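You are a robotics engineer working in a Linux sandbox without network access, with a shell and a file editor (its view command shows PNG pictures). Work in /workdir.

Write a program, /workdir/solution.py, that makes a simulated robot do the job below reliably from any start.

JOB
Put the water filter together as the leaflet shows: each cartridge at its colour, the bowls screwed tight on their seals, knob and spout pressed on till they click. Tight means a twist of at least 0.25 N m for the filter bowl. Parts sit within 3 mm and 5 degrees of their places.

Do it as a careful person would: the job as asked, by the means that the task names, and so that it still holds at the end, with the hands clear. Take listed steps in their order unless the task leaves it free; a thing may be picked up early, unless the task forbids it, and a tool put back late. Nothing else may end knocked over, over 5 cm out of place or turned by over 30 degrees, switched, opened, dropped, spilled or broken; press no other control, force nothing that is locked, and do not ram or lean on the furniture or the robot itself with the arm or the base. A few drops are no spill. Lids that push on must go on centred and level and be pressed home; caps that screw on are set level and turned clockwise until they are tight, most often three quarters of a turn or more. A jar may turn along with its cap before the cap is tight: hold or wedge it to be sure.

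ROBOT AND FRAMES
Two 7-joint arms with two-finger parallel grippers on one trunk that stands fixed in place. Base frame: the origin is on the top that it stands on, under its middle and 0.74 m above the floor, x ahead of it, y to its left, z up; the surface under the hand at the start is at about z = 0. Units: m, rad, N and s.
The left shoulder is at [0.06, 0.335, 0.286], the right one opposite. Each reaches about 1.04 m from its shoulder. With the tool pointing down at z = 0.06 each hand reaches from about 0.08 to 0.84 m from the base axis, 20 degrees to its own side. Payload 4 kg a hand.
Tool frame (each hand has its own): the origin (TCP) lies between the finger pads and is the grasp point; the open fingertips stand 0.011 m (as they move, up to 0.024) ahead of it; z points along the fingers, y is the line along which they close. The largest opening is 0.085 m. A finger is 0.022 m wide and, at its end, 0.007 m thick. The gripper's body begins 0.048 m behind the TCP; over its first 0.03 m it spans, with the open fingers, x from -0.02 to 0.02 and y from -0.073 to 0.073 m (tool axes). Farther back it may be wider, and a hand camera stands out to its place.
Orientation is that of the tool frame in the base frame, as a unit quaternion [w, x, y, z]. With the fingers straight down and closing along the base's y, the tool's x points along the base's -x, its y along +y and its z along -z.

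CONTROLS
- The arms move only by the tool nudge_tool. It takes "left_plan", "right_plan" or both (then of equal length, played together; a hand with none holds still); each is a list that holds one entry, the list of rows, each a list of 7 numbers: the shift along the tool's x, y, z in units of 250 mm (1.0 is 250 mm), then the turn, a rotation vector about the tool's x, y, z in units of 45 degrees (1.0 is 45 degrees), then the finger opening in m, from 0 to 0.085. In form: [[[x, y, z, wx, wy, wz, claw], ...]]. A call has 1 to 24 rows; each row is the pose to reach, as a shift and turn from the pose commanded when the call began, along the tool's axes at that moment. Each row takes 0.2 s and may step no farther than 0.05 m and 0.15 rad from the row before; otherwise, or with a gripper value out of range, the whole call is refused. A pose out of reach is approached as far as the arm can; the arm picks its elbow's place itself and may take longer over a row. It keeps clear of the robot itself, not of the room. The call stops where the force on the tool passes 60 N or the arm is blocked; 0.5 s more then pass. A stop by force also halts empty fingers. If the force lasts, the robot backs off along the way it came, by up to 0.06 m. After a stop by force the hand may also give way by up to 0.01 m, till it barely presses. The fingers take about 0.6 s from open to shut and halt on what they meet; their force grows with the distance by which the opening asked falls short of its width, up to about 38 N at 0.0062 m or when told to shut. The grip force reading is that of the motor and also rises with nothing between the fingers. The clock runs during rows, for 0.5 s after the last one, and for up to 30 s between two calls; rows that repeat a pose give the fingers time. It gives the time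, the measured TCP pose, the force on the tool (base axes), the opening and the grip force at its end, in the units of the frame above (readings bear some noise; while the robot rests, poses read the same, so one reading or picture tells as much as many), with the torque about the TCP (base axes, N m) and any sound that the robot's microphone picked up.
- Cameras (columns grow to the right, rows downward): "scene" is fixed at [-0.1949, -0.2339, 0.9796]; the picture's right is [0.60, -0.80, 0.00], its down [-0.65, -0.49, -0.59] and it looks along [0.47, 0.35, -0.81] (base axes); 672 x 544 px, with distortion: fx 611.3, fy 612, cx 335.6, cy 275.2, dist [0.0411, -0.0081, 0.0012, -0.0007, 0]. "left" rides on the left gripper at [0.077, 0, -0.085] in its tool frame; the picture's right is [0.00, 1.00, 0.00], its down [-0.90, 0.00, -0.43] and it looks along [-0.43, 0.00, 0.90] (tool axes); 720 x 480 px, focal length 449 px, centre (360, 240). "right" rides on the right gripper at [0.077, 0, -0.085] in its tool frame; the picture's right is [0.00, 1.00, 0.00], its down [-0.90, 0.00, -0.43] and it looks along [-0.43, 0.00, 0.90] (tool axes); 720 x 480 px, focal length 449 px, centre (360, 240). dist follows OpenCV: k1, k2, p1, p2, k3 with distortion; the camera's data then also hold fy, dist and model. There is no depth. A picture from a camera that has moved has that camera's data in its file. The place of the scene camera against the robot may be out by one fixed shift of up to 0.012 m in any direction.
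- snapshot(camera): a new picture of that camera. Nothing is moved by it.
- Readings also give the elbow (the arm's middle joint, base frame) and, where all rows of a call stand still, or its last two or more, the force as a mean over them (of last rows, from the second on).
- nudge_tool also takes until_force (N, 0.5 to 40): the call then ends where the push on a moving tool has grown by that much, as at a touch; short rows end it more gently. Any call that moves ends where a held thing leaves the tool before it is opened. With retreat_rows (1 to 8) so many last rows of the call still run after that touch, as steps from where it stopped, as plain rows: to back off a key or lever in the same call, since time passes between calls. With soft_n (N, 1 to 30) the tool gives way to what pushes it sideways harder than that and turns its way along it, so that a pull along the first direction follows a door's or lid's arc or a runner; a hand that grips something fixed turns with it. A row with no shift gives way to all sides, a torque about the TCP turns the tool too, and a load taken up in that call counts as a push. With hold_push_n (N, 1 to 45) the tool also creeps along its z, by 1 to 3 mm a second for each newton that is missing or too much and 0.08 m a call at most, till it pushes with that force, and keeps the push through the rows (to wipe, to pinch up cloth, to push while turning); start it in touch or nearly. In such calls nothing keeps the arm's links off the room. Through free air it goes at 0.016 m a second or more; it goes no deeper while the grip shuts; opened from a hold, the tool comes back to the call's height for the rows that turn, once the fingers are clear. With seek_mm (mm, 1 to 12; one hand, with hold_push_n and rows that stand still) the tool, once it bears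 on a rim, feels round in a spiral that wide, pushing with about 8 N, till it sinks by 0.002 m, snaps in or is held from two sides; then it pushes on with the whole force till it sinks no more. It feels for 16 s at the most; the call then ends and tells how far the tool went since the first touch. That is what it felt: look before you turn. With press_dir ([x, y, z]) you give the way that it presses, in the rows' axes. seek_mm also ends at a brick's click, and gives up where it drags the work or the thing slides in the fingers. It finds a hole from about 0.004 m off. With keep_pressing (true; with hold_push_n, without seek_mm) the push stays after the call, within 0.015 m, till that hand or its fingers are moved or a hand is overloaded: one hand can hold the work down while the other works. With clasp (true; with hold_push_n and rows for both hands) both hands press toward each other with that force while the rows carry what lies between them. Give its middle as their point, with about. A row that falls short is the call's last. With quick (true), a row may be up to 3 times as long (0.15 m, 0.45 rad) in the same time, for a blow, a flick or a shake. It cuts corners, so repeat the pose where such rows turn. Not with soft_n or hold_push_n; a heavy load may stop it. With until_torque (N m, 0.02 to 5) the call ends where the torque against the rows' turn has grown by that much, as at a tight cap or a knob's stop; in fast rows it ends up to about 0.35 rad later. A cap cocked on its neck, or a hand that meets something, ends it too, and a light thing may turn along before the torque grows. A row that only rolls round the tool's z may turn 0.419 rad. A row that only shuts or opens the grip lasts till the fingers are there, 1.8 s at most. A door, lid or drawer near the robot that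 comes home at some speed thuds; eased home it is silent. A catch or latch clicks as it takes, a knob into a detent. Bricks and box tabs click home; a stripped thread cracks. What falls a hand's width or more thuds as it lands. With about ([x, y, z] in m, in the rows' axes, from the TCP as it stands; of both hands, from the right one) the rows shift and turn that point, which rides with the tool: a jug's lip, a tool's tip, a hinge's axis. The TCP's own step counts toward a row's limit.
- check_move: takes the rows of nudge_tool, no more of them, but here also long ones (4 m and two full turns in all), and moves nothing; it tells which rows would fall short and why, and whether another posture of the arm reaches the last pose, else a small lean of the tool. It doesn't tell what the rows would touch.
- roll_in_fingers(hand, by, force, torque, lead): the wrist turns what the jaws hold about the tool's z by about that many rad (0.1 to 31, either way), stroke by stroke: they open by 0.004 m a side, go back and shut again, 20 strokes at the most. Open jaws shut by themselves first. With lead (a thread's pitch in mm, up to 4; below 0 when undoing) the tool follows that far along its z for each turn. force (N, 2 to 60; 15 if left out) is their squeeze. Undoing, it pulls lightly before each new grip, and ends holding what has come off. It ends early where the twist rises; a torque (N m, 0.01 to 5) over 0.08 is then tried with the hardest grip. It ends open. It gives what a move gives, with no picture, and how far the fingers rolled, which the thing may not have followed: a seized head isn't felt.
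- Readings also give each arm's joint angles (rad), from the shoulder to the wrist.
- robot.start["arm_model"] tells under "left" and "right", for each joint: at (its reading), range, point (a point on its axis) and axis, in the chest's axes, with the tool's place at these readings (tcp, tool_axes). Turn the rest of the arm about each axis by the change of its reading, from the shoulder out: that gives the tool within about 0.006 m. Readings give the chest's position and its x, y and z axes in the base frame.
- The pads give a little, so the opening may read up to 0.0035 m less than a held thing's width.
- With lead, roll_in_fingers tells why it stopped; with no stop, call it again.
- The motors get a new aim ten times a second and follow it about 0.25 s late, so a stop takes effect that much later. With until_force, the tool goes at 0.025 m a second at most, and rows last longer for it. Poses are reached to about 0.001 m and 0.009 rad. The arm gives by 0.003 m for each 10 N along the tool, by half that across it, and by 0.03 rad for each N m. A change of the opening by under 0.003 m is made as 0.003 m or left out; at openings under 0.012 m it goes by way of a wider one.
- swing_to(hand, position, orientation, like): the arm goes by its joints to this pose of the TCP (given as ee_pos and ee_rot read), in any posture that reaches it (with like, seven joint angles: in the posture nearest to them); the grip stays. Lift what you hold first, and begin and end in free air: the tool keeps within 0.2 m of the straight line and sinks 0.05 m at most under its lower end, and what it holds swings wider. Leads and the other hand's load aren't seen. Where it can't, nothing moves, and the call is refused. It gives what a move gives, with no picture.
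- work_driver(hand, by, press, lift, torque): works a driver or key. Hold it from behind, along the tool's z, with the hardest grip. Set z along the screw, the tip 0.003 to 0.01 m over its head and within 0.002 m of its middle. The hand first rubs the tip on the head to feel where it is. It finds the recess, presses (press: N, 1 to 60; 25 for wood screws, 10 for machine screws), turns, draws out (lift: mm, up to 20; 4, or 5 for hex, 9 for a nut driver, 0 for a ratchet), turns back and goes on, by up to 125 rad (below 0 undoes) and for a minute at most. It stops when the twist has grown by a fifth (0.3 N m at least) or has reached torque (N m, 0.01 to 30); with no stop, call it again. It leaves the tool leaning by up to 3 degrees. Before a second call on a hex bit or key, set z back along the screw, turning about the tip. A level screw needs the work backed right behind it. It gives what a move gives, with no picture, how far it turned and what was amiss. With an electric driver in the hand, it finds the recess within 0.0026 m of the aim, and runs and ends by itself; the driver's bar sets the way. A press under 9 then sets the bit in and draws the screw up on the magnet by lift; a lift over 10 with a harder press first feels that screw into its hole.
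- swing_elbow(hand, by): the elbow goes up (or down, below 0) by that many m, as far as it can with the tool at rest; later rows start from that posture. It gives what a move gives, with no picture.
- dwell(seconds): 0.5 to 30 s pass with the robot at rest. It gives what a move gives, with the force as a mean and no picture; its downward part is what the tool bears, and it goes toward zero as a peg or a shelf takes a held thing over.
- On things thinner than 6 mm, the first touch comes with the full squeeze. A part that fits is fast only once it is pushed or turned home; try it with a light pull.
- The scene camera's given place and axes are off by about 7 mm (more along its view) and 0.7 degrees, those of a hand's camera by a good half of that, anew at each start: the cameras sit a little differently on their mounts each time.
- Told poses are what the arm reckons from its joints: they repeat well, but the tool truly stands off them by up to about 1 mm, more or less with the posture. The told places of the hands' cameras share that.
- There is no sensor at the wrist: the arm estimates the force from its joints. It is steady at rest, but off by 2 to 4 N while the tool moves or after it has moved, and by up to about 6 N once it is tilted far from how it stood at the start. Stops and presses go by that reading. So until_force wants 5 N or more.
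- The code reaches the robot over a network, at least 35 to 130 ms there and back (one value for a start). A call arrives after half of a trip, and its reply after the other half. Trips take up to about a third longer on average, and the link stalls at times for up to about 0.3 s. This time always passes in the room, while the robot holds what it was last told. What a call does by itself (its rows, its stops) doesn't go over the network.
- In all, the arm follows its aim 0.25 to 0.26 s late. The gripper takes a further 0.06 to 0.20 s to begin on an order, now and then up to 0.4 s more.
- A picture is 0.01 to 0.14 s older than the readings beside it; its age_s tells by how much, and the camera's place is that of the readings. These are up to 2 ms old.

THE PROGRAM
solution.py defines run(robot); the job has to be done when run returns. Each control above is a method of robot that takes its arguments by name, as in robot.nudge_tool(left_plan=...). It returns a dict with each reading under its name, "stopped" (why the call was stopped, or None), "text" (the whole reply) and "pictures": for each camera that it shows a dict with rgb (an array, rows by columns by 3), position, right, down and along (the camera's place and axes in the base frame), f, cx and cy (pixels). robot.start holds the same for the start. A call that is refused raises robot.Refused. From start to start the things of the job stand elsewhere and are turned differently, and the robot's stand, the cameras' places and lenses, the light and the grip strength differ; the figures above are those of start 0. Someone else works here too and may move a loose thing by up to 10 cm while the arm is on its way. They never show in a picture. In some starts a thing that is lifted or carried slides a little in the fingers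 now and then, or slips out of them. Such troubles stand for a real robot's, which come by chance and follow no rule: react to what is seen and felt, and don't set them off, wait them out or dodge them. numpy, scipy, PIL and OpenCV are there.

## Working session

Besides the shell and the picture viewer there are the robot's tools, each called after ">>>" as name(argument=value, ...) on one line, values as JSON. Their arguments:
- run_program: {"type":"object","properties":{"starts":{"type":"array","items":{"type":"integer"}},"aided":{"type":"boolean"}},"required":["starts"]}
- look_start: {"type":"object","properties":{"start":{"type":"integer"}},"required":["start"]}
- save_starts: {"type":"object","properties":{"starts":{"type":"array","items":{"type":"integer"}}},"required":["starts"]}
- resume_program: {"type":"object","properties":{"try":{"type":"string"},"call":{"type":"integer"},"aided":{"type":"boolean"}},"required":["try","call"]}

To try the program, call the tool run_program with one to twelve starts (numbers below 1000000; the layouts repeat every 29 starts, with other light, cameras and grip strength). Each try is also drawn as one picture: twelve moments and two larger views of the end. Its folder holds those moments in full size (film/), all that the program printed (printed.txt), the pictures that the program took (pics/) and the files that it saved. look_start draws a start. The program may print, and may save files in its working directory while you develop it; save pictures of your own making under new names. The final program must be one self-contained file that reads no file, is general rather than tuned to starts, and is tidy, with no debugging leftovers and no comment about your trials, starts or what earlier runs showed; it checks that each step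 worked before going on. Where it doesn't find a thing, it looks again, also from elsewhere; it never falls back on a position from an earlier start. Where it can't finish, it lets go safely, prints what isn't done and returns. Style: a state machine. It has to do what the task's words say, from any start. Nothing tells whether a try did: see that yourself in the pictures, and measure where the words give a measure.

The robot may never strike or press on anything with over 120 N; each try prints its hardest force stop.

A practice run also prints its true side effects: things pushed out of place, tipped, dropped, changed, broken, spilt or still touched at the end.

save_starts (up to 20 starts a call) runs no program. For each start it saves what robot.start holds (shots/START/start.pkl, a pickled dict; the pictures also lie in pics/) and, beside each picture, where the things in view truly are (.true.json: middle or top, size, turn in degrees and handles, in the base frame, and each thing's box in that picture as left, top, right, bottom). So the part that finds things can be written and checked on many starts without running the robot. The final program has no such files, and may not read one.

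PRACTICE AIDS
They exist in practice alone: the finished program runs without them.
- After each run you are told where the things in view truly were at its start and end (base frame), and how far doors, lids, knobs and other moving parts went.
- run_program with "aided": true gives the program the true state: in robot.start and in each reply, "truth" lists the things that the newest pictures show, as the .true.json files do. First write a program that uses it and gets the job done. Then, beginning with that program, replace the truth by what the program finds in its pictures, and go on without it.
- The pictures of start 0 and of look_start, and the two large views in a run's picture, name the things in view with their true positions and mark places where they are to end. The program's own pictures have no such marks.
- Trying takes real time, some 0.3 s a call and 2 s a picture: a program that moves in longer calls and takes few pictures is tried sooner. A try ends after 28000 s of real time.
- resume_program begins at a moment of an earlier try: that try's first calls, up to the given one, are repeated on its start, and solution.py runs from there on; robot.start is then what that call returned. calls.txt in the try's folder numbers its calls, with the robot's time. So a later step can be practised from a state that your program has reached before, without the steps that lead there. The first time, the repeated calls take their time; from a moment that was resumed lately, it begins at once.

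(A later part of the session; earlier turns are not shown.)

```bash
cd /workdir && sed -n 1,330p src/60_job.py
```

```text
# ---------------------------------------------------------------- the job

SURVEY = [((0.38, 0.28, 0.62), (0.32, 0.34, 0.0)), ((0.36, 0.08, 0.58), (0.3, 0.0, 0.0)),
          ((0.5, 0.2, 0.62), (0.62, 0.12, 0.0)), ((0.45, 0.27, 0.6), (0.6, 0.45, 0.0))]
RESTS = [(1.4, 0.48), (0.7, 0.52), (0.0, 0.5), (-0.1, 0.5), (-0.2, 0.5), (-0.35, 0.52)]
FAR_LOOKS = [(0.04, 0.36, 0.1), (0.06, 0.36, 0.35)]
NEAR_LOOKS = [(0.15, 0.15, 0.35), (0.15, 0.15, 0.35), (0.0, 0.17, 0.35), (-0.05, 0.17, 0.6)]
TIGHT = 0.55
MOST_TRIES = 12


class Step:
    """One line of the leaflet: a kind of part and its place on the head."""

    def __init__(self, name, kind, place):
        self.name, self.kind, self.place = name, kind, place
        self.part, self.done, self.tries, self.clicks = None, False, 0, 0


class Job:
    """A state machine: each state is a method that returns the next one. A setback leads to recover."""

    def __init__(self, robot):
        self.rig = Rig(robot)
        self.arms = list(self.rig.arms.values())
        self.scene = Scene(self.rig)
        self.views, self.head_views, self.heads, self.steps, self.unseen = [], {}, {}, [], None
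        self.rough = list(self.arms)
        self.step = self.move = None
        self.setbacks = 0

    def run(self):
        state = self.survey
        while state:
            try:
                state = state()
            except Setback as setback:
                print(f"Setback in {state.__name__}: {setback}.")
                self.setbacks += 1
                if self.step:
                    self.step.part.troubles += 1
                if isinstance(setback, Slip):
                    self.dropped()
                state = self.recover if self.setbacks < 60 else self.finish

    def dropped(self):
        """A part that has slipped out over its place may have fallen into it; any other is lost."""
        part, move = self.step.part, self.move
        held = move.arm.tool @ inverse(move.grasp)
        self.scene.lose(part, carry(held, part.kind.middle) * [1, 1, 0])
        if self.on_head(held) and self.on_head(move.target) and part.kind is not SPOUT:
            part.frame, part.seated = move.target, True

    # ------------------------------------------------------------ getting about

    def park(self, arm):
        """Puts an arm up and out of the other's way."""
        solids, outward = self.scene.solids(), np.sign(arm.chain.shoulder[1])
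        for bearing, height in RESTS:
            foot = pose(arm.chain.shoulder * [1, 1, 0], spin(outward * bearing))
            rest = foot @ pose([0.32, 0.0, height], spin(np.pi) @ DOWNWARD)
            if not arm.parked and arm.hand_gap(rest, solids) > 0.02:
                arm.parked = arm.travel(rest, solids)
        if not arm.parked:
            raise Setback(f"the {arm.name} arm finds no way to a resting place")

    def go(self, arm, goal, without=None):
        self.park(arm.other)
        if not arm.travel(goal, self.scene.solids(without)):
            raise Setback(f"the {arm.name} hand has no clear way")

    def look(self, arms, target, distance, slant_wanted, earlier=(), variety=0.0):
        """A picture of a point by the first arm that can take one, from another side than the earlier ones.

        What the other hand holds is seen from its side, along the line on which the fingers close.
        """
        solids, holders = self.scene.solids(), [arm for arm in self.arms if len(arm.load)]
        cameras, slants, spans = viewpoints(target, distance)
        wish = 2 * np.abs(slants - slant_wanted) + 2 * (spans / distance - 1)
        sights = unit(origin(cameras) - target)
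        if earlier:
            aside = [np.arccos(np.clip(sights @ unit(origin(view.camera) - target), -1, 1)) for view in earlier]
            turned = [apart(cameras, view.camera)[1] for view in earlier]
            wish += 4 * ramp(np.min(aside, axis=0), 0.5, 0.0) + variety * ramp(np.min(turned, axis=0), 1.2, 0.0)
        for holder in holders:
            solids = solids + holder.chain.solids(holder.joints)
            wish += 5 * (1 - np.abs(sights @ axis(holder.tool, 1)))
        hiding = [solid for solid in solids + MAST if solid.distance(target) > 0.012 and solid.bound < 0.5]
        lines = target + sights[:, None] * np.linspace(0.04, distance, 8)[:, None]
        wish += 4 * ramp(clearance(lines, 0.0, hiding), 0.03, 0.0)
        tools = cameras @ inverse(CAMERA_MOUNT)
        for arm in arms:
            strain, postures = arm.strain(tools[:, None], solids, FULL_OPENING, margin=0.02 + 0.02 * len(holders))
            cost = wish + strain + 0.2 * np.abs(postures - arm.joints).sum(axis=1)
            for i in np.argsort(cost)[:min(6, np.isfinite(cost).sum())]:
                if not holders:
                    self.park(arm.other)
                arm.opening = FULL_OPENING
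                if arm.travel(tools[i], solids):
                    return arm.snapshot()
        raise Setback("no camera can be brought to see the place")

    def handiest(self, *points):
        """The arms, the one that reaches the points more easily first."""
        def cost(arm):
            stretch = max(abs(norm((point - arm.chain.shoulder)[:2]) - 0.36) for point in points)
            return stretch + 0.06 * arm.parked + 0.3 * self.rig.whim * self.rig.chance.random()

        return sorted(self.arms, key=cost)

    def withdraw(self, arm, height):
        """Lifts a hand straight up, or else back along its fingers."""
        if arm.tool[2, 3] < height:
            solids, rise = self.scene.solids(self.step and self.step.part), height - arm.tool[2, 3]
            for goal in (raised(arm.tool, rise), backed(arm.tool, min(rise, 0.08))):
                path = between(arm.tool, goal, np.linspace(0.0, 1.0, 6))
                gaps = arm.hand_gap(path, solids)
                if gaps.min() > min(gaps[0], 0.004) - 0.002 and arm.passable(path):
                    arm.slide(goal)
                    return

    def spot(self, arm, height=0.0):
        """The present step's place on the head, as this arm measures it."""
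        return self.heads[arm] @ pose(self.step.place + height * UP)

    # ------------------------------------------------------------ states that take stock

    def survey(self):
        """Pictures from high up, until they show the head and the leaflet."""
        scene, arms = self.scene, sorted(self.arms, key=lambda arm: -abs(arm.tool[1, 3]))
        scene.head = scene.leaflet = None
        for number, stop in enumerate(SURVEY):
            for arm in arms:
                side = [1, np.sign(arm.chain.shoulder[1]), 1]
                if number:
                    arm.other.travel(camera_over(*(np.array(SURVEY[0]) * side * [1, -1, 1])), scene.solids())
                if arm.travel(camera_over(*(np.array(stop) * side)), scene.solids()):
                    self.views.append(arm.snapshot())
                if number and (head := find_head(self.views)) is not None:
                    scene.head, scene.leaflet = head, find_leaflet(self.views, head)
                    if scene.leaflet is not None:
                        return self.take_stock
        raise Setback("the head and the leaflet were not both found")

    def calibrate(self, arm, stops):
        """A hand looks at the head from several sides, which tells where the head is and how the camera sits."""
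        views = self.head_views.setdefault(arm, [])
        for x, distance, tilt in stops:
            try:
                views.append(self.look([arm], carry(self.scene.head, [x, 0.0, 0.05]), distance, tilt, views, 3.0))
            except Setback as setback:
                print(f"The {arm.name} hand leaves out a look at the head: {setback}.")
        if len(views) < 2:
            raise Setback(f"the {arm.name} camera can't be brought to see the head")
        head = self.heads.get(arm, fit(views[:1], HEAD_STAGES, self.scene.head, FLAT_PLAY)[0])
        for _ in range(2):
            head, share = fit(views, HEAD_STAGES, pose(origin(head) * [1, 1, 0], head[:3, :3]),
                              [0.01, 0.01, 0.0002, 0.0, 0.0, 0.03], calibrate=True)
        if share < 0.65:
            views.clear()
            raise Setback(f"the {arm.name} camera's pictures of the head don't agree")
        self.heads[arm] = self.scene.head = head
        return views

    def take_stock(self):
        """Reads the necks' colours, lists the steps, and notes the parts that the pictures so far show."""
        for arm in self.handiest(origin(self.scene.head)):
            self.views += self.calibrate(arm, FAR_LOOKS)
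        colours = neck_colours(self.views, self.scene.head)
        if colours is None:
            raise Setback("the necks' colours can't be told")
        necks = sorted(colours, key=lambda colour: -norm(carry(self.scene.head, colours[colour])))
        self.steps = [Step(f"{kind.name} at the {colour} neck", kind, colours[colour])
                      for kinds in ([SEAL] * 3, [CARTRIDGES[colour] for colour in necks], [BOWL] * 3)
                      for kind, colour in zip(kinds, necks)]
        self.steps += [Step("knob", KNOB, STEM), Step("spout", SPOUT, SOCKET)]
        self.scene.update(self.views)
        self.unseen = self.scene.cells()
        for view in self.views:
            self.unseen = self.unseen[~view.shows(self.unseen, 0.06)]
        self.views.clear()
        return self.search

    def search(self):
        """Looks for the lost parts: from two sides where there is a hint of one, else all over the table."""
        scene = self.scene
        last = max(scene.hints, key=lambda hint: hint[0], default=(0.0, None, origin(scene.head)))[2]
        for number, tilt in enumerate((0.15, 0.5, 0.3)):
            if number == 1:
                scene.doubt()
            self.rig.whim = float(number)
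            unseen, self.unseen, visited = scene.cells() if self.unseen is None else self.unseen, None, []
            while scene.lost() and len(unseen):
                wanted = [part.kind for part in scene.lost()]
                hints = [(merit, place) for merit, kind, place in scene.hints
                         if kind in wanted and all(norm(place - other) > 0.05 for other in visited)]
                if hints:
                    target, looks = max(hints, key=lambda hint: hint[0])[1], [(0.32, tilt), (0.32, 0.6)]
                    visited.append(target)
                else:
                    company = (norm(unseen[:, None] - unseen) < 0.15).sum(axis=1)
                    target, looks = unseen[np.argmax(company - 45 * norm(unseen - last))], [(0.4, tilt)]
                unseen, views = unseen[norm(unseen - target) > 0.08], []
                with contextlib.suppress(Setback):
                    for distance, slant_wanted in looks:
                        views.append(self.look(self.handiest(target), target, distance, slant_wanted, views))
                        unseen = unseen[~views[-1].shows(unseen, 0.06)]
                if views:
                    scene.update(views, SURE - 0.05 * number)
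        self.rig.whim = 0.0
        return self.finish if scene.lost() else self.choose

    def look_closer(self):
        """Once all that stands on the table is known, a hand can go near the head and measure finely."""
        arm = min(self.rough, key=lambda arm: arm.parked)
        self.calibrate(arm, NEAR_LOOKS).clear()
        self.rough.remove(arm)
        return self.choose

    def choose(self):
        """Takes up the first step that is not done, with the nearest loose part of its kind."""
        if self.scene.lost():
            return self.search
        self.scene.hints.clear()
        if self.rough:
            return self.look_closer
        step = next((step for step in self.steps if not step.done), None)
        if step is None or step.tries >= MOST_TRIES:
            return self.finish
        self.step, self.rig.whim = step, min(0.5 * max(step.tries - 1, 0), 2.0)
        step.tries += 1
        if step.part and step.part.seated:
            return self.check
        place = carry(self.scene.head, step.place)
        step.part = min((part for part in self.scene.parts if part.kind is step.kind and not part.seated),
                        key=lambda part: norm(part.middle - place) + 0.3 * part.troubles - 0.7 * (part is step.part))
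        return self.examine

    def examine(self):
        """Measures the part from two sides, or from more while the pictures leave a doubt."""
        scene, part, kind = self.scene, self.step.part, self.step.kind
        arms, views, place = self.handiest(part.middle, carry(scene.head, self.step.place)), [], part.middle
        for tilt in (0.2, 0.6, 0.7, 0.45):
            views.append(self.look(arms, part.middle, 0.24 + kind.length / 2, tilt, views))
            scene.update(views[-1:])
            if scene.lost() or norm(part.middle - place) > 0.025:
                return self.choose
            if len(views) > 1:
                if kind in (SEAL, SPOUT):
                    scene.follow_board(views)
                merit, frame, sure = measure(views, kind, part.frame, scene.clutter(part))
                part.frame = scene.borne(frame) if kind is SEAL else frame
                if sure and merit > SURE:
                    break
        if merit < LIKELY:
            scene.lose(part)
            raise Setback(f"the pictures of the {kind.name} don't agree")
        return self.loosen if kind is SEAL and scene.on_boss(part.frame) else self.plan

    # ------------------------------------------------------------ states that move a part

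    def approach(self, arm, frame, grasp, opening, deeper=0.0):
        """Brings the open fingers round a part, after a last look at it; returns its frame."""
        part, kind = self.step.part, self.step.kind
        arm.opening = opening
        self.go(arm, backed(frame @ grasp, APPROACH[-1]))
        view, clutter = arm.snapshot(), self.scene.clutter(part)
        if in_sight(view, kind, frame, clutter) > 0.35:
            if (offset := offset_from(view, kind, frame, clutter)) is None:
                raise Setback(f"the {kind.name} is not where it was")
            frame = part.frame = shifted(frame, offset)
        arm.settle(backed(frame @ grasp, APPROACH[-1] - 0.01))
        if arm.feel(backed(frame @ grasp, -deeper)) > 0.004 + deeper:
            raise Setback(f"the fingers met something on their way to the {kind.name}")
        if self.rig.reading["stopped"]:
            arm.slide(backed(arm.tool, 0.001))
        return frame

    def loosen(self):
        """A seal hugs its boss too closely to be pinched, so it is first rocked half off."""
        part = self.step.part
        flat = pose(origin(part.frame) * [1, 1, 0] + SHOULDER * UP)
        paths, costs = prying(flat, self.scene.board)
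        poses = np.concatenate([backed(paths[:, 0], APPROACH[:0:-1]), paths, raised(paths[:, -1:], 0.04)], axis=1)
        solids, options = self.scene.solids(part), []
        for arm in self.arms:
            strain, postures = arm.strain(poses, solids, 0.07)
            cost = costs + strain + 0.1 * np.abs(postures - arm.joints).sum(axis=1) + 0.4 * arm.parked
            options += [(cost[i], arm, paths[i]) for i in np.flatnonzero(np.isfinite(cost))]
        for _, arm, path in sorted(options, key=lambda option: option[0])[:30]:
            grasp = inverse(flat) @ path[0]
            if (next(self.onto_head(self.scene.borne(path[-1] @ inverse(grasp))), None)
                    and arm.has_way(arm.tool, backed(path[0], APPROACH[-1]), self.scene.solids())):
                break
        else:
            raise Setback("no hand can get at the seal")
        path = self.approach(arm, flat, grasp, 0.07) @ inverse(flat) @ path
        arm.settle(path[0])
        arm.grip(0.063)
        arm.grip(0.055)
        arm.nudge(path[1:])
        arm.grip(0.068)
        arm.slide(raised(arm.tool, 0.04))
        part.frame = path[-1] @ inverse(grasp)
        return self.examine

    def onto_head(self, frame, any_turn=False):
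        """The moves that bring the part from a frame to its place; the spout's gooseneck has to end over the knob."""
        step, handling = self.step, HANDLING[self.step.kind]
        turns = GOOSENECK[None] if step.kind is SPOUT and not any_turn else SPINS
        targets = self.scene.head @ pose(step.place) @ turns @ handling.seat
        drop, dearest = handling.entry + HOVER - handling.seat[2, 3], SHIFTING if any_turn else STANDING
        return moves(self.arms, step.kind, frame, targets, drop, self.scene.solids(step.part), dearest)

    def plan(self):
        """Finds a move onto the head, or one to a place from which there is such a move, or else to any bare place."""
        kind, part, solids = self.step.kind, self.step.part, self.scene.solids(self.step.part)

        def by_the_way():
            if kind is SPOUT:
                yield from itertools.islice(self.onto_head(part.frame, any_turn=True), 6)
            spots = self.scene.free_spots(part, part.middle, 6)
            for spot in spots:
                for frame in shifted(kind.stagings, spot):
                    ways = moves(self.arms, kind, part.frame, alike(kind, frame), 0.05, solids)
                    ways = list(itertools.islice(ways, 2))
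                    if ways and next(self.onto_head(frame, any_turn=kind is SPOUT), None):
                        yield from ways
            for spot in spots:
                frames = SPINS[::2] @ alike(kind, part.frame)[0]
```

```bash
cd /workdir && sed -n 330,630p src/60_job.py
```

```text
                frames = SPINS[::2] @ alike(kind, part.frame)[0]
                frames = np.array([kind.set_on(frame, spot + 0.004 * UP) for frame in frames])
                yield from itertools.islice(moves(self.arms, kind, part.frame, frames, 0.05, solids), 3)

        for self.move in itertools.chain(itertools.islice(self.onto_head(part.frame), 12), by_the_way()):
            if self.has_way(self.move, solids):
                return self.pick
        raise Setback(f"no hand can bring the {kind.name} to its place")

    def has_way(self, move, solids):
        """Whether the hand would get to the part, and on with it."""
        arm, kind = move.arm, self.step.kind
        grasp, opening = move.source @ move.grasp, arm.opening
        arm.opening = HANDLING[kind].opening
        able = arm.has_way(arm.tool, backed(grasp, APPROACH[-1]), solids + kind.solids(move.source))
        arm.load = held_balls(kind, move.grasp)
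        able = able and arm.has_way(raised(grasp, move.lift), raised(move.target @ move.grasp, move.drop), solids)
        arm.opening, arm.load = opening, NO_LOAD
        return able

    def holds(self, arm):
        return np.abs(arm.width - HANDLING[self.step.kind].widths).min() < 0.0035

    def grips(self, arm):
        """Shuts the fingers; returns whether they have met the part."""
        arm.grip(HANDLING[self.step.kind].widths[0] - 0.009)
        return self.holds(arm)

    def pick(self):
        move, kind = self.move, self.step.kind
        arm, handling = move.arm, HANDLING[kind]
        frame = self.approach(arm, move.source, move.grasp, handling.opening, 0.003 * (kind is SEAL))
        if not self.grips(arm):
            raise Setback(f"the fingers closed to {arm.width:.3f} m, which is not the {kind.name}")
        move.grasp = centred(inverse(frame) @ arm.tool, move.grasp)
        arm.load = held_balls(kind, move.grasp)
        lifted, self.step.clicks = raised(arm.tool, move.lift), self.rig.clicks
        if kind is SPOUT and self.scene.in_holder(frame):
            self.draw_out(arm, drawing(frame, 0.03) @ move.grasp)
        arm.arrive(arm.slide(lifted, 0.015), lifted)
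        return self.bring

    def draw_out(self, arm, path):
        """Takes the spout out of its holder, and sees that the board stays behind."""
        arm.settle(path[0])
        arm.arrive(arm.play(path, 0.004), path[-1])
        if hangs(arm.snapshot(), self.scene.board, 0.03):
            arm.play(path[::-1], 0.004)
            self.let_go(arm)
            raise Setback("the board came up with the spout")

    def bring(self):
        move, kind, arm = self.move, self.step.kind, self.move.arm
        if self.on_head(move.target):
            move.target = self.heads[arm] @ inverse(self.scene.head) @ move.target
        self.go(arm, raised(move.target @ move.grasp, move.drop), self.step.part)
        if not self.holds(arm):
            arm.load = NO_LOAD
            raise Slip(f"the {kind.name} is no longer in the fingers")
        return self.lower

    def on_head(self, frame):
        return norm((origin(frame) - carry(self.scene.head, self.step.place))[:2]) < 0.01

    def side_view(self, arm, frame):
        """The other hand's picture of what a hand holds, in the holder's measure of the room; None if there is none."""
        with contextlib.suppress(Setback):
            view = self.look([arm.other], carry(frame, 0.04 * UP), 0.27, 0.85)
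            view.move(self.heads[arm] @ inverse(self.heads[arm.other]))
            return view
        return None

    def measure_hold(self, arm, picked, from_aside):
        """The hand's pose in the held part's frame, as the pictures show it."""
        kind, held, views = self.step.kind, arm.tool @ inverse(picked), [arm.snapshot()]
        if from_aside and (view := self.side_view(arm, held)):
            views = [view] if kind is SPOUT else views + [view]
        seen = inverse(fit_in_hand(views, arm.tool, kind, held, self.move.source @ picked)) @ arm.tool
        return seen if kind is SEAL else centred(seen, picked)

    def sink(self, arm, goal):
        """Lowers the held part until it bears on something; returns whether that is at the goal's height."""
        kind, deepest = self.step.kind, raised(goal, -0.012)
        height = arm.feel(deepest) - 0.012
        if height > HANDLING[kind].slack and kind in (KNOB, SPOUT) and self.on_head(self.move.target):
            arm.push(10, seek_mm=4)
            height = arm.tool[2, 3] - goal[2, 3]
        return -0.008 < height < HANDLING[kind].slack

    def lower(self):
        """Measures how the part sits in the fingers, lowers it until it rests, and lets go."""
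        move, part, kind, arm = self.move, self.step.part, self.step.kind, self.move.arm
        picked = move.grasp
        for number, aside in enumerate((0.0, 0.0, 0.0025, -0.0025)):
            move.grasp = self.measure_hold(arm, picked, kind is SPOUT or number)
            goal = move.target @ move.grasp
            goal = shifted(goal, aside * unit(np.cross(axis(goal, 1), UP)))
            hover = raised(goal, move.drop + 0.01 - HOVER)
            if arm.hand_gap(np.stack([hover, goal]), self.scene.solids(part), load=NO_LOAD).min() < -0.006:
                raise Setback(f"the {kind.name} has slid too far in the fingers")
            arm.settle(hover)
            if self.sink(arm, goal):
                break
            arm.settle(raised(goal, move.drop))
        else:
            raise Setback(f"the {kind.name} does not go down into its place")
        part.frame, part.seated = move.target, self.on_head(move.target)
        if kind is SPOUT and part.seated:
            ready = apart(move.target, self.spot(arm) @ GOOSENECK)[1] < 0.05 and move.grasp[2, 3] > 0.11
            part.seated = ready and self.press(arm)
        self.let_go(arm)
        if kind is SEAL and self.grips(arm):
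            return self.shed
        return self.check if part.seated else self.choose

    def shed(self):
        """A seal can cling to the inner finger. It is then levered off against the table, more steeply each time."""
        arm, part, grasp = self.move.arm, self.step.part, self.move.grasp
        part.seated = False
        for tip in (0.12, 0.2, 0.3, 0.4):
            arm.load, held = held_balls(SEAL, grasp), arm.tool @ inverse(grasp)
            goal = self.over_table(arm, pose(origin(held), spin(heading(axis(held, 0))) @ lean(-tip)))
            if goal is None:
                raise Setback("the seal clings to a finger")
            arm.settle(raised(goal, 0.003))
            arm.load = NO_LOAD
            arm.grip(HANDLING[SEAL].opening)
            arm.feel(raised(goal, -0.006 - 2 * SEAL.radius * tip))
            self.let_go(arm)
            if not self.grips(arm):
                break
        self.scene.lose(part, origin(goal @ inverse(grasp)))
        return self.choose

    def over_table(self, arm, held):
        """Brings the held part, tilted as in that frame, over a bare place; returns the tool's pose down there."""
        part, kind, solids = self.step.part, self.step.kind, self.scene.solids(self.step.part)
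        spots = self.scene.free_spots(part, origin(held), 8)
        for frame, spot in itertools.product(pose(axes=spin([0.0, 1.2, -1.2])) @ held, spots):
            goal = kind.set_on(frame, spot) @ self.move.grasp
            roomy = arm.hand_gap(goal, solids[1:], HANDLING[kind].opening) > 0.008
            if roomy and arm.travel(raised(goal, 0.035), solids):
                return goal
        return None

    def let_go(self, arm):
        arm.load = NO_LOAD
        arm.grip(HANDLING[self.step.kind].opening + 0.005 * (self.step.kind is SEAL))
        arm.slide(backed(arm.tool, APPROACH[-1]), 0.02)

    # ------------------------------------------------------------ states that make a part fast

    def check(self):
        """Sees that the part sits at its place; one that doesn't is loose again, or lost."""
        step, part, kind = self.step, self.step.part, self.step.kind
        if kind is BOWL:
            return self.screw
        home, views = self.scene.head @ pose(step.place + HANDLING[kind].home * UP) @ GOOSENECK, []
        clutter = self.scene.clutter(part, on_head=True)
        for tilt in (0.3, 0.55):
            arms, distance = self.handiest(origin(home)), 0.21 + kind.length / 2
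            views.append(self.look(arms, carry(home, kind.middle), distance, tilt, views))
            home = self.spot(views[-1].arm, HANDLING[kind].home) @ GOOSENECK
            if sits(views[-1], kind, home, clutter):
                part.frame, step.done = home, kind is not KNOB
                return self.snap_on if kind is KNOB else self.choose
        frame, share = max((refit(views, kind, raised(home, rise), 0.007, clutter) for rise in (0.0, 0.01, 0.02)),
                           key=lambda item: item[1])
        self.scene.lose(part, origin(home))
        part.frame = frame if share > 0.5 else None
        raise Setback(f"the {step.name} does not sit right")

    def over_place(self, height, opening):
        """Brings a hand upright over the step's place, to that height of its TCP; returns the arm and its pose."""
        solids, options = self.scene.solids(), []
        for arm in self.arms:
            tools = self.spot(arm, height) @ SPINS @ pose(axes=DOWNWARD)
            strain, postures = arm.strain(raised(tools[:, None], np.array([0.0, -0.01, 0.03])),
                                          self.scene.solids(self.step.part), opening)
            way = np.abs(postures - arm.joints).sum(axis=1)
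            cost = strain + 0.15 * way + 0.2 * np.abs(postures[:, 6]) + 0.6 * arm.parked
            options += [(cost[i], arm, tools[i]) for i in np.flatnonzero(np.isfinite(cost))]
        for _, arm, tool in sorted(options, key=lambda option: option[0])[:8]:
            self.park(arm.other)
            arm.opening = opening
            if arm.travel(raised(tool, 0.03), solids):
                return arm, tool
        raise Setback(f"no hand gets upright over the {self.step.name}")

    def top_at(self, arm, tool, expected):
        """Feels with the shut fingertips for the top of what is at the step's place."""
        level = self.spot(arm)[2, 3] + fingertip(0.0)
        arm.settle(raised(tool, level + expected + 0.016 - tool[2, 3]))
        arm.grip(0.0)
        arm.feel(raised(tool, level + expected - 0.008 - tool[2, 3]))
        return arm.tool[2, 3] - level

    def screw(self):
        """Turns the bowl down from above until it is tight, and feels that it has gone all the way."""
        step, handling = self.step, HANDLING[BOWL]
        arm, tool = self.over_place(handling.seat[2, 3] + 0.089, handling.opening + 0.006)
        there = arm.feel(tool) < 0.004 and self.grips(arm)
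        arm.grip(handling.opening + 0.006)
        if not there:
            self.scene.lose(step.part)
            raise Setback("the bowl is not on its neck")
        tight = False
        for _ in range(4):
            reply = arm.command("roll_in_fingers", hand=arm.name, by=12, force=20, torque=TIGHT, lead=3)
            if tight := "twist" in str(reply["stopped"]):
                break
        arm.opening = handling.opening
        arm.slide(raised(arm.tool, 0.045))
        home = handling.home + BOWL.length
        top = self.top_at(arm, pose(origin(tool), spin(heading(-axis(arm.tool, 0))) @ DOWNWARD), home)
        arm.slide(raised(arm.tool, 0.03))
        if not tight or abs(top - home) > 0.0022:
            print(f"The {step.name} is not tight; its top stands {top - home:.4f} m high.")
            return self.unscrew
        step.part.frame, step.done = self.spot(arm, handling.home), True
        return self.choose

    def unscrew(self):
        """Undoes a bowl that has not gone home, and sets it level on its thread again."""
        handling = HANDLING[BOWL]
        arm, tool = self.over_place(handling.seat[2, 3] + 0.083, handling.opening + 0.006)
        arm.feel(tool)
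        arm.command("roll_in_fingers", hand=arm.name, by=-26, force=30, lead=-3)
        self.grips(arm)
        level = pose([*origin(tool)[:2], arm.tool[2, 3]], spin(heading(-axis(arm.tool, 0))) @ DOWNWARD)
        arm.slide(raised(level, 0.006), 0.004)
        arm.feel(raised(level, -0.012))
        self.let_go(arm)
        return self.choose

    def press(self, arm):
        """Pushes straight down, harder and harder; returns whether the part has clicked home."""
        for force in (12, 18, 24, 30, 37, 45, 45):
            if self.rig.clicks == self.step.clicks:
                arm.push(force)
        if self.rig.clicks == self.step.clicks:
            arm.slide(raised(arm.tool, -0.017), 0.002)
        return self.rig.clicks > self.step.clicks

    def snap_on(self):
        home = HANDLING[KNOB].home + KNOB.length
        arm, tool = self.over_place(home + fingertip(0.0) + 0.012, 0.0)
        if abs(self.top_at(arm, tool, home) - home) > 0.004:
            self.scene.lose(self.step.part)
            raise Setback("the knob is not on its stem")
        self.step.done = self.press(arm)
        arm.slide(raised(arm.tool, 0.04))
        return self.choose

    # ------------------------------------------------------------ states that end something

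    def recover(self):
        """Puts down what is held, gets the hands up, and goes on from what is known."""
        for arm in self.arms:
            if len(arm.load):
                self.put_down(arm)
            elif not arm.parked and self.step:
                arm.grip(max(arm.opening, HANDLING[self.step.kind].opening))
            self.withdraw(arm, 0.2)
        return self.choose if self.steps else self.survey if self.scene.leaflet is None else self.take_stock

    def put_down(self, arm):
        """Sets the held part on a bare place of the table, as it hangs in the hand."""
        part, kind = self.step.part, self.step.kind
        if not part.seated:
            if (goal := self.over_table(arm, arm.tool @ inverse(self.move.grasp))) is not None:
                arm.feel(raised(goal, -0.015))
            self.scene.lose(part, carry(arm.tool @ inverse(self.move.grasp), kind.middle) * [1, 1, 0])
        self.let_go(arm)

    def finish(self):
        """Gets the hands clear and tells what is left."""
        for arm in self.arms:
            try:
                if len(arm.load):
                    self.put_down(arm)
                self.withdraw(arm, 0.2)
                self.park(arm)
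            except Setback as setback:
                print(f"The {arm.name} hand stays where it is: {setback}.")
        undone = [step.name for step in self.steps if not step.done] if self.steps else ["the whole assembly"]
        undone += [f"finding the {part.kind.name}" for part in self.scene.lost() if self.steps]
        print("Not done: " + ", ".join(undone) + "." if undone else "The water filter is put together.")


def run(robot):
    Job(robot).run()
```

```bash
cd /workdir && cat src/45_finding.py; cat dev/hooks.py dev/o_cap.py dev/o_d2.py dev/o_drop.py dev/ed.py dev/sb.sh
```

```text
# ---------------------------------------------------------------- finding things

FLAT_PLAY = [0.01, 0.01, 0.0005, 0.0, 0.0, 0.05]


def pooled(views, layer, outlines, frames, gap, solids=()):
    """The contrast of outlines over all views, and how many whole outlines' worth of them is in sight."""
    match, shown = np.sum([contrast(view, view.clear(solids), layer, outlines, frames, gap) for view in views], axis=0)
    return match / np.maximum(shown, 1e-6), shown


def find_head(views):
    """The head is a white body with a green neck; its other circles tell which way round it lies."""
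    found = []
    for view in views:
        green = (view.layers["green"] * view.clear() > 0.5).astype(np.uint8)
        _, _, stats, centres = cv2.connectedComponentsWithStats(green)
        spots = view.at_height(centres[1:][stats[1:, cv2.CC_STAT_AREA] > 100], 0.042) * [1, 1, 0]
        if not len(spots):
            continue
        necks = pose(spots[:, None, None], spin(np.arange(90)[:, None] * np.pi / 45))
        frames = (necks @ pose(-np.array(NECKS))).reshape(-1, 4, 4)
        match, shown = contrast(view, view.clear(), "grey", HEAD_BODY, frames, 0.014)
        for frame in frames[np.argsort(-match)[:8]][np.sort(-match)[:8] < -0.5]:
            frame, share = fit([view], HEAD_STAGES, frame, FLAT_PLAY)
            found.append((share * contrast(view, view.clear(), "grey", HEAD_BODY, frame[None], 0.014)[0][0], frame))
    merit, head = max(found, key=lambda item: item[0], default=(0.0, None))
    return head if merit > 0.5 else None


def neck_colours(views, head):
    """The neck that shows each cartridge's colour, or None where the pictures don't tell."""
    green, light = np.zeros((2, len(NECKS)))
    ring = 0.009 * axis(spin(np.arange(8) * np.pi / 4), 0) + 0.042 * UP
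    for view in views:
        pixels = view.project(carry(head, np.array(NECKS)[:, None] + ring))
        if sample(view.clear(), pixels).min() > 0.99:
            green += sample(view.layers["green"], pixels).mean(axis=1)
            light += sample(view.light, pixels).mean(axis=1)
    if green.max() < 0.3:
        return None
    black, white = sorted(set(range(len(NECKS))) - {green.argmax()}, key=lambda i: light[i])
    return {"white": NECKS[white], "green": NECKS[green.argmax()], "black": NECKS[black]}


def find_leaflet(views, head):
    """The leaflet stands behind the head and faces it."""
    x, y, yaw = np.meshgrid(np.arange(-0.16, 0.25, 0.015), np.arange(0.14, 0.36, 0.012), np.arange(-0.5, 0.51, 0.06))
    frames = head @ pose(np.column_stack([x.ravel(), y.ravel(), 0 * x.ravel()]), spin(yaw.ravel()))
    match, shown = pooled(views, "grey", LEAFLET_EDGES, frames, 0.012, head_solids(head)[:1])
    best = np.argmax(match * shown / (shown + 0.3))
    stages = [(LEAFLET_EDGES, "grey", reach) for reach in (0.02, 0.01)]
    return fit(views, stages, frames[best], FLAT_PLAY)[0] if match[best] > 0.5 and shown[best] > 0.3 else None


def fit_board(views, board, solids=(), reach=0.004):
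    stages = [(BOARD_EDGES, "bright", wide) for wide in (reach, reach / 2) if wide > 0.004]
    stages += [(BOARD_EDGES, None, close) for close in (0.004, 0.002, 0.0015)]
    return fit(views, stages, board, [reach, reach / 2, 0.0, 0.0, 0.0, 5 * reach], solids)


def hangs(view, board, height):
    """Whether a view shows the board lifted by that much at its holder, and not flat."""
    lifted = board @ pose(BOARD_END, lean(-height / norm(HOLDER - BOARD_END))) @ pose(-BOARD_END)
    return fit_board([view], lifted)[1] > max(fit_board([view], board)[1] + 0.15, 0.55)


def find_board(views, seals):
    """The board lies under the row of seals, and its edges tell at which end the holder is."""
    found = []
    for first, second in itertools.permutations([origin(seal) * [1, 1, 0] for seal in seals], 2):
        for a, b in itertools.combinations(BOSSES, 2):
            if abs(norm(second - first) - norm(b - a)) < 0.006:
                board = pose(first, spin(heading(second - first))) @ pose(-a)
                held = sum(min(norm(origin(inverse(board) @ seal)[:2] - boss[:2]) for boss in BOSSES) < 0.006
                           for seal in seals)
                found.append((held + fit_board(views, board)[1], board))
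    return max(found, key=lambda item: item[0], default=(0.0, None))[1]


def guesses(view, kind, floors, solids):
    """Rough poses in which a part would explain what the view shows, the likeliest first."""
    clear = view.clear(solids)
    scale = view.focal / view.camera[2, 3]
    mask = (view.layers[kind.layer] > 0.5).astype(np.uint8)
    wide = cv2.distanceTransform(mask, cv2.DIST_L2, 3) > 0.05 * scale
    mask[(cv2.distanceTransform(1 - wide.astype(np.uint8), cv2.DIST_L2, 3) < 0.055 * scale) | (clear == 0)] = 0
    nearness = cv2.distanceTransform(1 - mask, cv2.DIST_L2, 3) / scale
    step = max(round(kind.gap * scale), 2)
    seeds = step * np.argwhere(nearness[::step, ::step] < (kind.radius if kind is SEAL else 0.002))[:, ::-1]
    covered = np.where(clear > 0, ramp(nearness, 0.004, 0.0), 0.6).astype(np.float32)
    frames = []
    for rest in (raised(rest, floor) for floor in floors for rest in kind.rests):
        shifts = view.at_height(seeds, carry(rest, kind.middle)[2]) * [1, 1, 0]
        cover = sample(covered, view.project(carry(rest, kind.core) + shifts[:, None])).mean(axis=1)
        frames.append(shifted(rest, shifts[cover > 0.55]))
    frames = np.concatenate(frames)
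    frames = frames[::len(frames) // 12000 + 1]
    if len(frames):
        match, shown = contrast(view, clear, kind.layer, kind.rough, frames, 1.25 * kind.gap)
        merit = match / np.maximum(shown, 0.7)
        while merit.max() > 0.3:
            best = frames[merit.argmax()]
            near = norm(carry(frames, kind.middle) - carry(best, kind.middle)) < max(kind.radius, 0.025)
            merit[near & (np.abs(slant(frames) - slant(best)) < 1.0)] = 0.0
            yield best


def tumbled(views, solids, bearers):
    """Rough poses of a spout that leans on the bearers: random tries creep toward its streak in all the views."""
    line, chance, reach = SPOUT.outline[0].middles - SPOUT.middle, np.random.default_rng(0), 0.03
    streaks = [(view.layers["streak"] * view.clear(solids) > 0.5).astype(np.uint8) for view in views]
    maps = [ramp(cv2.distanceTransform(1 - streak, cv2.DIST_L2, 3), reach * view.focal / view.camera[2, 3], 0.0)
            for view, streak in zip(views, streaks)]

    def misses(points):
        return reach * (1 - np.array([sample(near, view.project(points)) for view, near in zip(views, maps)]))

    def merit(frames, width):
        points = carry(frames, line)
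        unborne = ramp(np.abs(clearance(points, 0.004, bearers)), 0.003, 0.003 + 3 * width)
        return np.exp(-misses(points) / width).mean(axis=(0, -1)) - 0.2 * unborne - ramp(slant(frames), 2.0, 2.5)

    pixels = 3 * np.argwhere(streaks[0][::3, ::3])[:, ::-1]
    seeds = np.concatenate([views[0].at_height(pixels, height) for height in np.arange(0.004, 0.16, 0.004)])
    seeds = seeds[misses(seeds).max(axis=0) < 0.001]
    if not len(seeds):
        return []
    frames = pose(chance.choice(seeds, 60000), turn(2 * chance.normal(size=(60000, 3))))
    frames = frames @ pose(-chance.choice(line, len(frames)))
    for width in np.geomspace(0.014, 0.002, 12):
        frames = frames[np.argsort(-merit(frames, width))[:round(3e6 * width ** 2)]]
        steps = 0.6 * width * np.linspace(0.0, 1.0, 40)[:, None] * chance.normal(size=(len(frames), 40, 6))
        tries = frames[:, None] @ pose(steps[..., :3], turn(steps[..., 3:] * [20, 20, 40]))
        frames = tries[np.arange(len(tries)), merit(tries, width).argmax(axis=1)]
    return list(frames @ pose(-SPOUT.middle))


def fit_about(views, stages, frame, pivot, play, solids=()):
    """Fits a part whose play is given along and about the axes of another frame, the pivot."""
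    to_part = inverse(pivot) @ frame

    def placed(outline):
        def seen(eyes):
            points, outward, stretch = outline(carry(inverse(to_part), eyes))
            return carry(to_part, points), outward @ to_part[:3, :3].T, stretch @ to_part[:3, :3].T
        return seen

    stages = [([placed(outline) for outline in outlines], layer, reach) for outlines, layer, reach in stages]
    pivot, share = fit(views, stages, pivot, play, solids)
    return pivot @ to_part, share


def refit(views, kind, frame, reach, solids=(), resting=False):
    """Fits a part near a pose. One that is resting can only shift and turn on what bears it."""
    play = [reach, reach, 0.0, 0.0, 0.0, 0.2] if resting else [reach] * 3 + [20 * reach] * 3
    return fit_about(views, kind.stages(reach), frame, pose(carry(frame, kind.middle)), play, solids)


def offset_from(view, kind, frame, solids):
    """How far sideways of a frame a close view shows the resting part; None if it isn't thereabouts."""
    middle, play = carry(frame, kind.middle), [0.004, 0.004, 0.001, 0.0, 0.0, 0.2]
    seen, share = fit_about([view], kind.stages(0.004), frame, pose(middle), play, solids)
    near = share > 0.3 and norm((origin(seen) - origin(frame))[:2]) < 0.005
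    return (carry(seen, kind.middle) - middle) * [1, 1, 0] if near else None


def sits(view, kind, home, solids):
    """Whether a view shows the part at its place on the head."""
    if kind is SEAL:
        frame, share = refit([view], kind, home, 0.003, solids)
    else:
        stages = [(kind.details, None, reach) for reach in (0.003, 0.002, 0.001)]
        frame, share = fit([view], stages, home, [0.002, 0.002, 0.0003, 0.02, 0.02, 0.1 * (kind is SPOUT)], solids)
    distance, angle = apart(frame, home)
    return share > 0.5 and distance < 0.0045 and (angle if kind is SPOUT else slant(frame)) < 0.1


def fit_in_hand(views, tool, kind, frame, taken):
    """Where a held part truly is. Since the hand took it, at the pose taken, it may have slid down and swung."""
    play = [0.003, 0.002, 0.003, 0.2, 0.15, 0.1] if kind is SEAL else [0.003, 0.0004, 0.003, 0.008, 0.06, 0.008]
    was_up = tool[:3, :3] @ taken[2, :3]
    ups = unit([UP, UP + was_up, was_up]) if was_up[2] < 0.9 else [UP]
    tries = [(tool, 0.0015, 0.0)]
    for (slide, up), swing in itertools.product([(0, UP), *itertools.product((1, 2, 3), ups)], range(-2, 3)):
        pivot = shifted(tool, -0.008 * slide * up) @ pose(axes=lean(0.12 * swing))
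        tries.append((pivot, 0.007, 0.05 + 0.03 * (slide + abs(swing))))
    best, merit = frame, 0.35
    for pivot, reach, doubt in tries:
        held, share = fit_about(views, kind.stages(reach), pivot @ inverse(tool) @ frame, pivot, play)
        if share - doubt > merit:
            best, merit = held, share - doubt
    return best


def in_sight(view, kind, frame, solids):
    return contrast(view, view.clear(solids), kind.layer, kind.outline, frame[None], kind.gap)[1][0]


def likeness(views, kind, frame, solids):
    """How much of a part's outline at that pose has its colour inside and not outside, from 0 to 1."""
    match, shown = np.hstack([contrast(view, view.clear(solids), kind.layer, kind.outline, frame[None], kind.gap)
                              for view in views])
    return float(match.sum() / max(shown.sum(), 1e-6) * min(shown.max() / 0.75, 1.0))


def right_shade(views, kind, frame, solids):
    """One if a white or black cartridge looks as it should, nil if not, and between if no view tells.

    Light and shade make their sides much alike, but only the black one is darker than its own collars.
    """
    if kind not in (CARTRIDGES["white"], CARTRIDGES["black"]):
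        return 1.0
    around = axis(spin(np.arange(16) * np.pi / 8), 0)
    heights = np.array([0.025, 0.04, 0.052, 0.064, 0.079, 0.002, 0.005, 0.008, 0.096, 0.099, 0.102])
    points, sides, collars = carry(frame, heights[:, None, None] * UP + kind.radius * around), [], []
    for view in views:
        pixels = view.project(points)
        facing = np.sum(around @ frame[:3, :3].T * unit(origin(view.camera) - points), axis=-1) > 0.25
        light, shown = sample(view.light, pixels), facing & (sample(view.clear(solids), pixels) > 0.99)
        if shown[:5].sum() > 3 and shown[5:].any():
            sides.append(np.median(light[:5][shown[:5]]))
            collars.append(max(np.median(ring[seen]) for ring, seen in zip(light[5:], shown[5:]) if seen.any()))
    if not sides:
        return 0.65
    ringed = np.mean(collars) - np.mean(sides) > 0.55
    return float(ringed if kind is CARTRIDGES["black"] else not ringed and np.mean(sides) > -0.5)


def turned_over(kind, frame):
    return frame @ pose(kind.length * UP, np.diag([1.0, -1.0, -1.0]))


def hollowness(views, frame):
    """Above nil if the end of a knob at that frame shows a dark hole, below if it is plain, nil if it is hidden."""
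    around, votes = KNOB.radius * axis(spin(np.arange(16) * np.pi / 8), 0), []
    for view in views:
        inner, outer = (view.project(carry(frame, share * around)) for share in (0.12, 0.75))
        if sample(view.clear(), outer).min() > 0.99 and axis(frame) @ unit(origin(frame) - origin(view.camera)) > 0.25:
            votes.append(np.median(sample(view.light, outer)) - np.median(sample(view.light, inner)) - 0.2)
    return float(np.clip(np.mean(votes), -0.2, 0.2)) if votes else 0.0


def appraise(views, kind, frame, solids, resting=True):
    """Fits a part near a pose; returns how well edges and colour bear it out, from 0 to 1, and its frame.

    A colourless part stands out only against the table.
    """
    views = [view for view in views if in_sight(view, kind, frame, solids) > 0.3]
    if not views:
        return 0.0, frame
    frame, merit = refit(views, kind, frame, 0.007, solids, resting and kind is not SEAL)
    if kind.layer not in ("grey", "streak") or kind.lowest(frame) < BOARD_TOP:
        merit += (likeness(views, kind, frame, solids) - merit) * (0.45 if kind in (BOWL, SPOUT) else 0.6)
    if kind is KNOB:
        merit += 0.25 * (hollowness(views, frame) - hollowness(views, turned_over(kind, frame)))
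    return merit * right_shade(views, kind, frame, solids), frame


def same_pose(kind, a, b):
    if kind is SPOUT:
        return norm(carry(a, kind.core) - carry(b, kind.core)).max() < 0.008
    return norm(carry(a, kind.middle) - carry(b, kind.middle)) < 0.004 and abs(axis(a) @ axis(b)) > 0.98


def candidates(views, kind, starts, solids):
    """The appraisals of a part at rough poses, either way round where its ends differ, the best first."""
    found, tried = [], []
    for start in starts:
        if not any(same_pose(kind, start, other) for other in tried):
            ends = [start, turned_over(kind, start)] if kind in (BOWL, KNOB) else [start]
            found += [appraise(views, kind, end, solids) for end in ends]
            tried += [start, found[-1][1]]
    return sorted(found, key=lambda item: -item[0])


def or_leaning(views, kind, merit, frame, solids):
    """An appraisal of a part that rests flat, unless the views fit much better with one that leans on something."""
    if sum(in_sight(view, kind, frame, solids) > 0.3 for view in views) < 2:
        return merit, frame
    leaning = appraise(views, kind, frame, solids, resting=False)
    askew = kind is SPOUT and slant(frame) > 0.3 and carry(frame, kind.middle)[2] > 0.01
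    return leaning if leaning[0] > merit + 0.12 * (not askew) else (merit, frame)


def rough_poses(views, kind, solids, floor=0.0):
    floors = (floor, SHOULDER, DECK) if kind is SEAL else (floor,)
    return [guess for view in views for guess in itertools.islice(guesses(view, kind, floors, solids), 8)]


def measure(views, kind, frame, solids):
    """The merit and the pose of a part near a frame, and whether the views leave no doubt which way round it is."""
    near = [guess for guess in rough_poses(views, kind, solids)
            if norm(carry(guess, kind.middle) - carry(frame, kind.middle)) < 0.02 + kind.length / 4]
    found = candidates(views, kind, [frame] + near, solids)
    merit, frame = found[0]
    rivals = [rival for rival, other in found if axis(other) @ axis(frame) < 0.8]
    sure = kind not in (BOWL, KNOB) or all(rival < merit - 0.04 for rival in rivals)
    return (*or_leaning(views, kind, merit, frame, solids), sure)

# ======== development hooks
import pickle as _pk, functools as _ft, time as _tm, traceback as _tb
_S={'n':0,'truth':[],'job':None,'state':'','meta':[]}
_LOG=open('log.txt','w')
def _log(*a): _print('%6.1f'%_S['job'].rig.reading['clock'],*a,flush=True,file=_LOG)
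import builtins as _b
_print=_b.print
def print(*a):
    _log('>>',*a)
    if not str(a[0]).startswith('Setback'): _print(*a)
def _mm(v,d=1): return (np.asarray(v)*1000).round(d).tolist()
def _err(kind,frame):
    c=carry(frame,[0.0285,0,0.0755] if kind is SPOUT else kind.middle)
    tt=[t for t in _S['truth'] if kind.name in t['name']]
    if not tt: return 'at %s tilt %.0f'%(_mm(c,0),np.degrees(slant(frame)))
    t=min(tt,key=lambda t:norm(c-t['centre']))
    s='err %s tilt %.0f/%s'%(_mm(c-t['centre']),np.degrees(slant(frame)),t['tilt'])
    if kind is BOWL and 60<t['tilt']<120: s+=' yawerr %.0f'%np.degrees(wrap(heading(axis(frame))-np.radians(t['yaw']-90)))
    if kind is SPOUT: s+=' yawerr %.0f'%np.degrees(wrap(heading(axis(frame,0))-np.radians(t['yaw']-90)))
    return s
_cmd=Arm.command
def _command(self,control,**k):
    r=_cmd(self,control,**k)
    if control=='snapshot':
        _S['truth']=r.get('truth') or []; p=r['pictures'][self.name]; j=_S['job']
        _S['meta'].append(dict(hand=self.name,pic={a:b for a,b in p.items() if a!='rgb'},truth=_S['truth'],state=_S['state'],lens=self.lens,step=j.step and j.step.name,
            grasp=j.move and j.move.grasp,heads={a.name:h for a,h in j.heads.items()},leaflet=j.scene.leaflet,board=j.scene.board,parts=[(q.kind.name,q.frame,q.seated) for q in j.scene.parts],
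            last={a:b for a,b in self.rig.reading.items() if a not in('pictures','text','truth','arm_model')}))
        _pk.dump(_S['meta'],open('meta.pkl','wb'))
    elif control=='swing_to': _S['swings']=_S.get('swings',0)+1; _log('   swing',r['stopped'] or '')
    elif control=='roll_in_fingers': _log('  roll',r.get('fingers rolled'),r.get('stopped'),'z',_mm(self.tool[2,3]),r.get('heard',''))
    elif control=='nudge_tool':
        if 'hold_push_n' in k: _log('  push',k['hold_push_n'],'z',_mm(self.tool[2,3]),r[self.name+'_contact_force'],r.get('heard',''),r['stopped'] or '')
        elif r.get('heard') or 'out of reach' in r['text'] or (r['stopped'] and 'as much as' not in r['stopped']): _log('  !!',r.get('heard',''),r['stopped'],'reach' if 'out of reach' in r['text'] else '')
    elif control=='check_move' and 'fall short' in r['text']: _log('  check_move:',r['text'][:160].replace('\n',' '))
    return r
Arm.command=_command
def _wrap(name):
    f=getattr(Job,name)
    @_ft.wraps(f)
    def g(self):
        _S['job']=self; _S['state']=name; t=_tm.process_time()
        if name not in('choose',): _log(name,'[%s]'%(self.step and self.step.name) if name in('examine','screw','snap_on') else '','#%d'%len(_S['meta']))
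        r=f(self)
        if name in('take_stock','look_closer'):
            for a in self.arms: _log('  ',a.name,'head',_mm(origin(self.heads[a])),np.degrees(heading(axis(self.heads[a],0))).round(2),'lens',_mm(origin(a.lens)),_mm(turn_vector(a.lens[:3,:3])))
        if name in('take_stock','search'): _log('   lost',[p.kind.name for p in self.scene.lost()])
        if name=='take_stock' and 'ONLY' in globals(): self.steps=[q for q in self.steps if ONLY(q)]
        if name=='examine' and self.step.part.frame is not None: _log('  ',_err(self.step.kind,self.step.part.frame))
        if name=='plan':
            m=self.move; _log('  ',m.arm.name,'hold',_mm(origin(m.grasp),0),'tilt %.0f'%np.degrees(np.arctan2(-m.grasp[0,2],-m.grasp[2,2])),'on head' if self.on_head(m.target) else 'STAGING %s'%_mm(origin(m.target),0),'cpu %.1f'%(_tm.process_time()-t))
        if name=='pick': _log('   width',self.move.arm.width,self.move.arm.read('finger_force'))
        return r
    setattr(Job,name,g)
for _n in ('survey','take_stock','look_closer','search','choose','examine','loosen','plan','pick','bring','lower','shed','check','screw','unscrew','snap_on','recover','finish'): _wrap(_n)
_fih=fit_in_hand
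def fit_in_hand(views,tool,kind,frame,taken):
    r=_fih(views,tool,kind,frame,taken); _log('   hand',[v.arm.name[0] for v in views],'expected',_err(kind,frame),'fitted',_err(kind,r)); return r
_feel=Arm.feel
def _f(self,goal,*a,**k):
    r=_feel(self,goal,*a,**k); _log('   feel short %.1f z %.1f'%(r*1000,self.tool[2,3]*1000)); return r
Arm.feel=_f
_refit=refit
def refit(views,kind,frame,reach,*a,**k):
    r=_refit(views,kind,frame,reach,*a,**k)
    if reach<0.0065: _log('   refit',len(views),'share %.2f moved %.1f'%(r[1],1000*norm(origin(r[0])-origin(frame))),_err(kind,r[0]))
    return r
_sits=sits
def sits(view,kind,home,solids):
    global fit
    f0=fit
    def g(*a,**k):
        r=f0(*a,**k); _log('   sits share %.2f moved %.1f %.1f'%(r[1],1000*apart(r[0],a[2])[0],np.degrees(apart(r[0],a[2])[1])),'home',_err(kind,home)); return r
    fit=g
    try: return _sits(view,kind,home,solids)
    finally: fit=f0
_measure=measure
def measure(views,kind,frame,solids):
    r=_measure(views,kind,frame,solids); _log('   measure',len(views),'%.2f'%r[0],'' if r[2] else 'UNSURE'); return r
_hangs=hangs
def hangs(view,board,height):
    global fit_board
    f0=fit_board; q=[]
    def g(*a,**k):
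        r=f0(*a,**k); q.append(round(float(r[1]),2)); return r
    fit_board=g
    try: r=_hangs(view,board,height)
    finally: fit_board=f0
    _log('   hangs',r,q,[(t['centre'],t['tilt']) for t in _S['truth'] if 'board' in t['name']]); return r
_lose=Scene.lose
def lose(self,part,place=None):
    _log('   LOSE',part.kind.name,_err(part.kind,part.frame) if part.frame is not None else ''); _lose(self,part,place)
Scene.lose=lose
_run=run
def run(robot):
    import os; _print(os.getcwd(),file=_LOG)
    _pk.dump({k:v for k,v in robot.start.items() if k!='pictures'},open('start.pkl','wb'))
    try: _run(robot)
    except Exception: _log(_tb.format_exc()); _print('CRASH',_tb.format_exc()[-300:])
    _print('setbacks',_S['job'].setbacks)
_off=offset_from
def offset_from(view,kind,frame,solids):
    r=_off(view,kind,frame,solids); _log('   offset',None if r is None else _mm(r),_err(kind,shifted(frame,0 if r is None else r))); return r
MOST_TRIES=5
_choose=Job.choose
def choose(self):
    return self.finish if self.rig.reading['clock']>2000 else _choose(self)
Job.choose=choose
_look=Job.look
def look(self,*a,**k):
    if _S['state']=='search' and _S.get('looks',0)>30: raise Setback('dev cap')
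    r=_look(self,*a,**k)
    if _S['state']=='search': _S['looks']=_S.get('looks',0)+1
    return r
Job.look=look
import os as _os,re as _re
_n=int((_re.findall(r'start(\d+)',_os.getcwd()) or [0])[0])
_w=['lift',0.25,0.5,'lift',0.8,'over'][_n%6]
_DROPSEL=lambda r:[('spout',_w)]
MOST_TRIES=7
def choose(self):
    return self.finish if self.rig.reading['clock']>2600 else _choose(self)
Job.choose=choose
# forced slips: (kind name, when); when: 'lift', a share of the carry, or 'over'
import os as _os
_DROPS=[('spout','lift'),('spout',0.5),('spout','over'),('knob',0.5),('knob','over'),('bowl',0.5),('bowl','over'),('white','over'),('black',0.7),('seal',0.6),('seal','over'),('green',0.4)]
_S['drop']=None
_run2=run
def run(robot):
    p=robot.start['pictures']['scene']['rgb']
    _S['drop']=list(_DROPSEL(robot))
    _run2(robot)
def _slip(job):
    arm=job.move.arm; _S['drop'].pop(0); arm.load=NO_LOAD; arm.grip(HANDLING[job.step.kind].opening+0.01); _log('   FORCED SLIP at',_mm(origin(arm.tool),0)); raise Slip('forced')
def _due(job): return _S['drop'] and _S['drop'][0][0] in job.step.kind.name
_bring=Job.bring
def bring(self):
    if _due(self):
        w=_S['drop'][0][1]; arm=self.move.arm
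        if w=='lift': _slip(self)
        if w!='over':
            def play(path,*a,**k):
                del arm.play; Arm.play(arm,path[:max(int(len(path)*w),1)],*a,**k); _slip(self)
            def swing(posture):
                del arm.swing; Arm.swing(arm,arm.joints+w*(posture-arm.joints)); _slip(self)
            self.park(arm.other); arm.play=play; arm.swing=swing
            try: return _bring(self)
            finally: arm.__dict__.pop('play',None); arm.__dict__.pop('swing',None)
    return _bring(self)
Job.bring=bring
_lower=Job.lower
def lower(self):
    if _due(self): _slip(self)
    return _lower(self)
Job.lower=lower
class F:
    def __init__(s,n): import glob; s.p=glob.glob('/workdir/src/%s*'%n)[0]; s.s=open(s.p).read()
    def rep(s,a,b):
        assert s.s.count(a)==1,(s.s.count(a),a); s.s=s.s.replace(a,b); return s
    def cut(s,a,b,new):
        assert s.s.count(a)==1,(s.s.count(a),a); i=s.s.index(a); j=s.s.index(b,i) if b else len(s.s); s.s=s.s[:i]+new+s.s[j:]; return s
    def save(s): open(s.p,'w').write(s.s)
for d in /workdir/runs/$1*; do echo "== $(basename $d)"; awk '/\[.*\] #/{s=$0; sub(/.*\[/,"",s); sub(/\].*/,"",s)} /#[0-9]+$/{n=$NF} /LOSE|FORCED|UNSURE|hangs True|>> [^N]|!!|STAGING|Trace|Error|lost \[.+\]/{ if ($0 !~ /put together/) print substr($0,1,150) "  {" s " " n "}"}' $d/log.txt; done
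```

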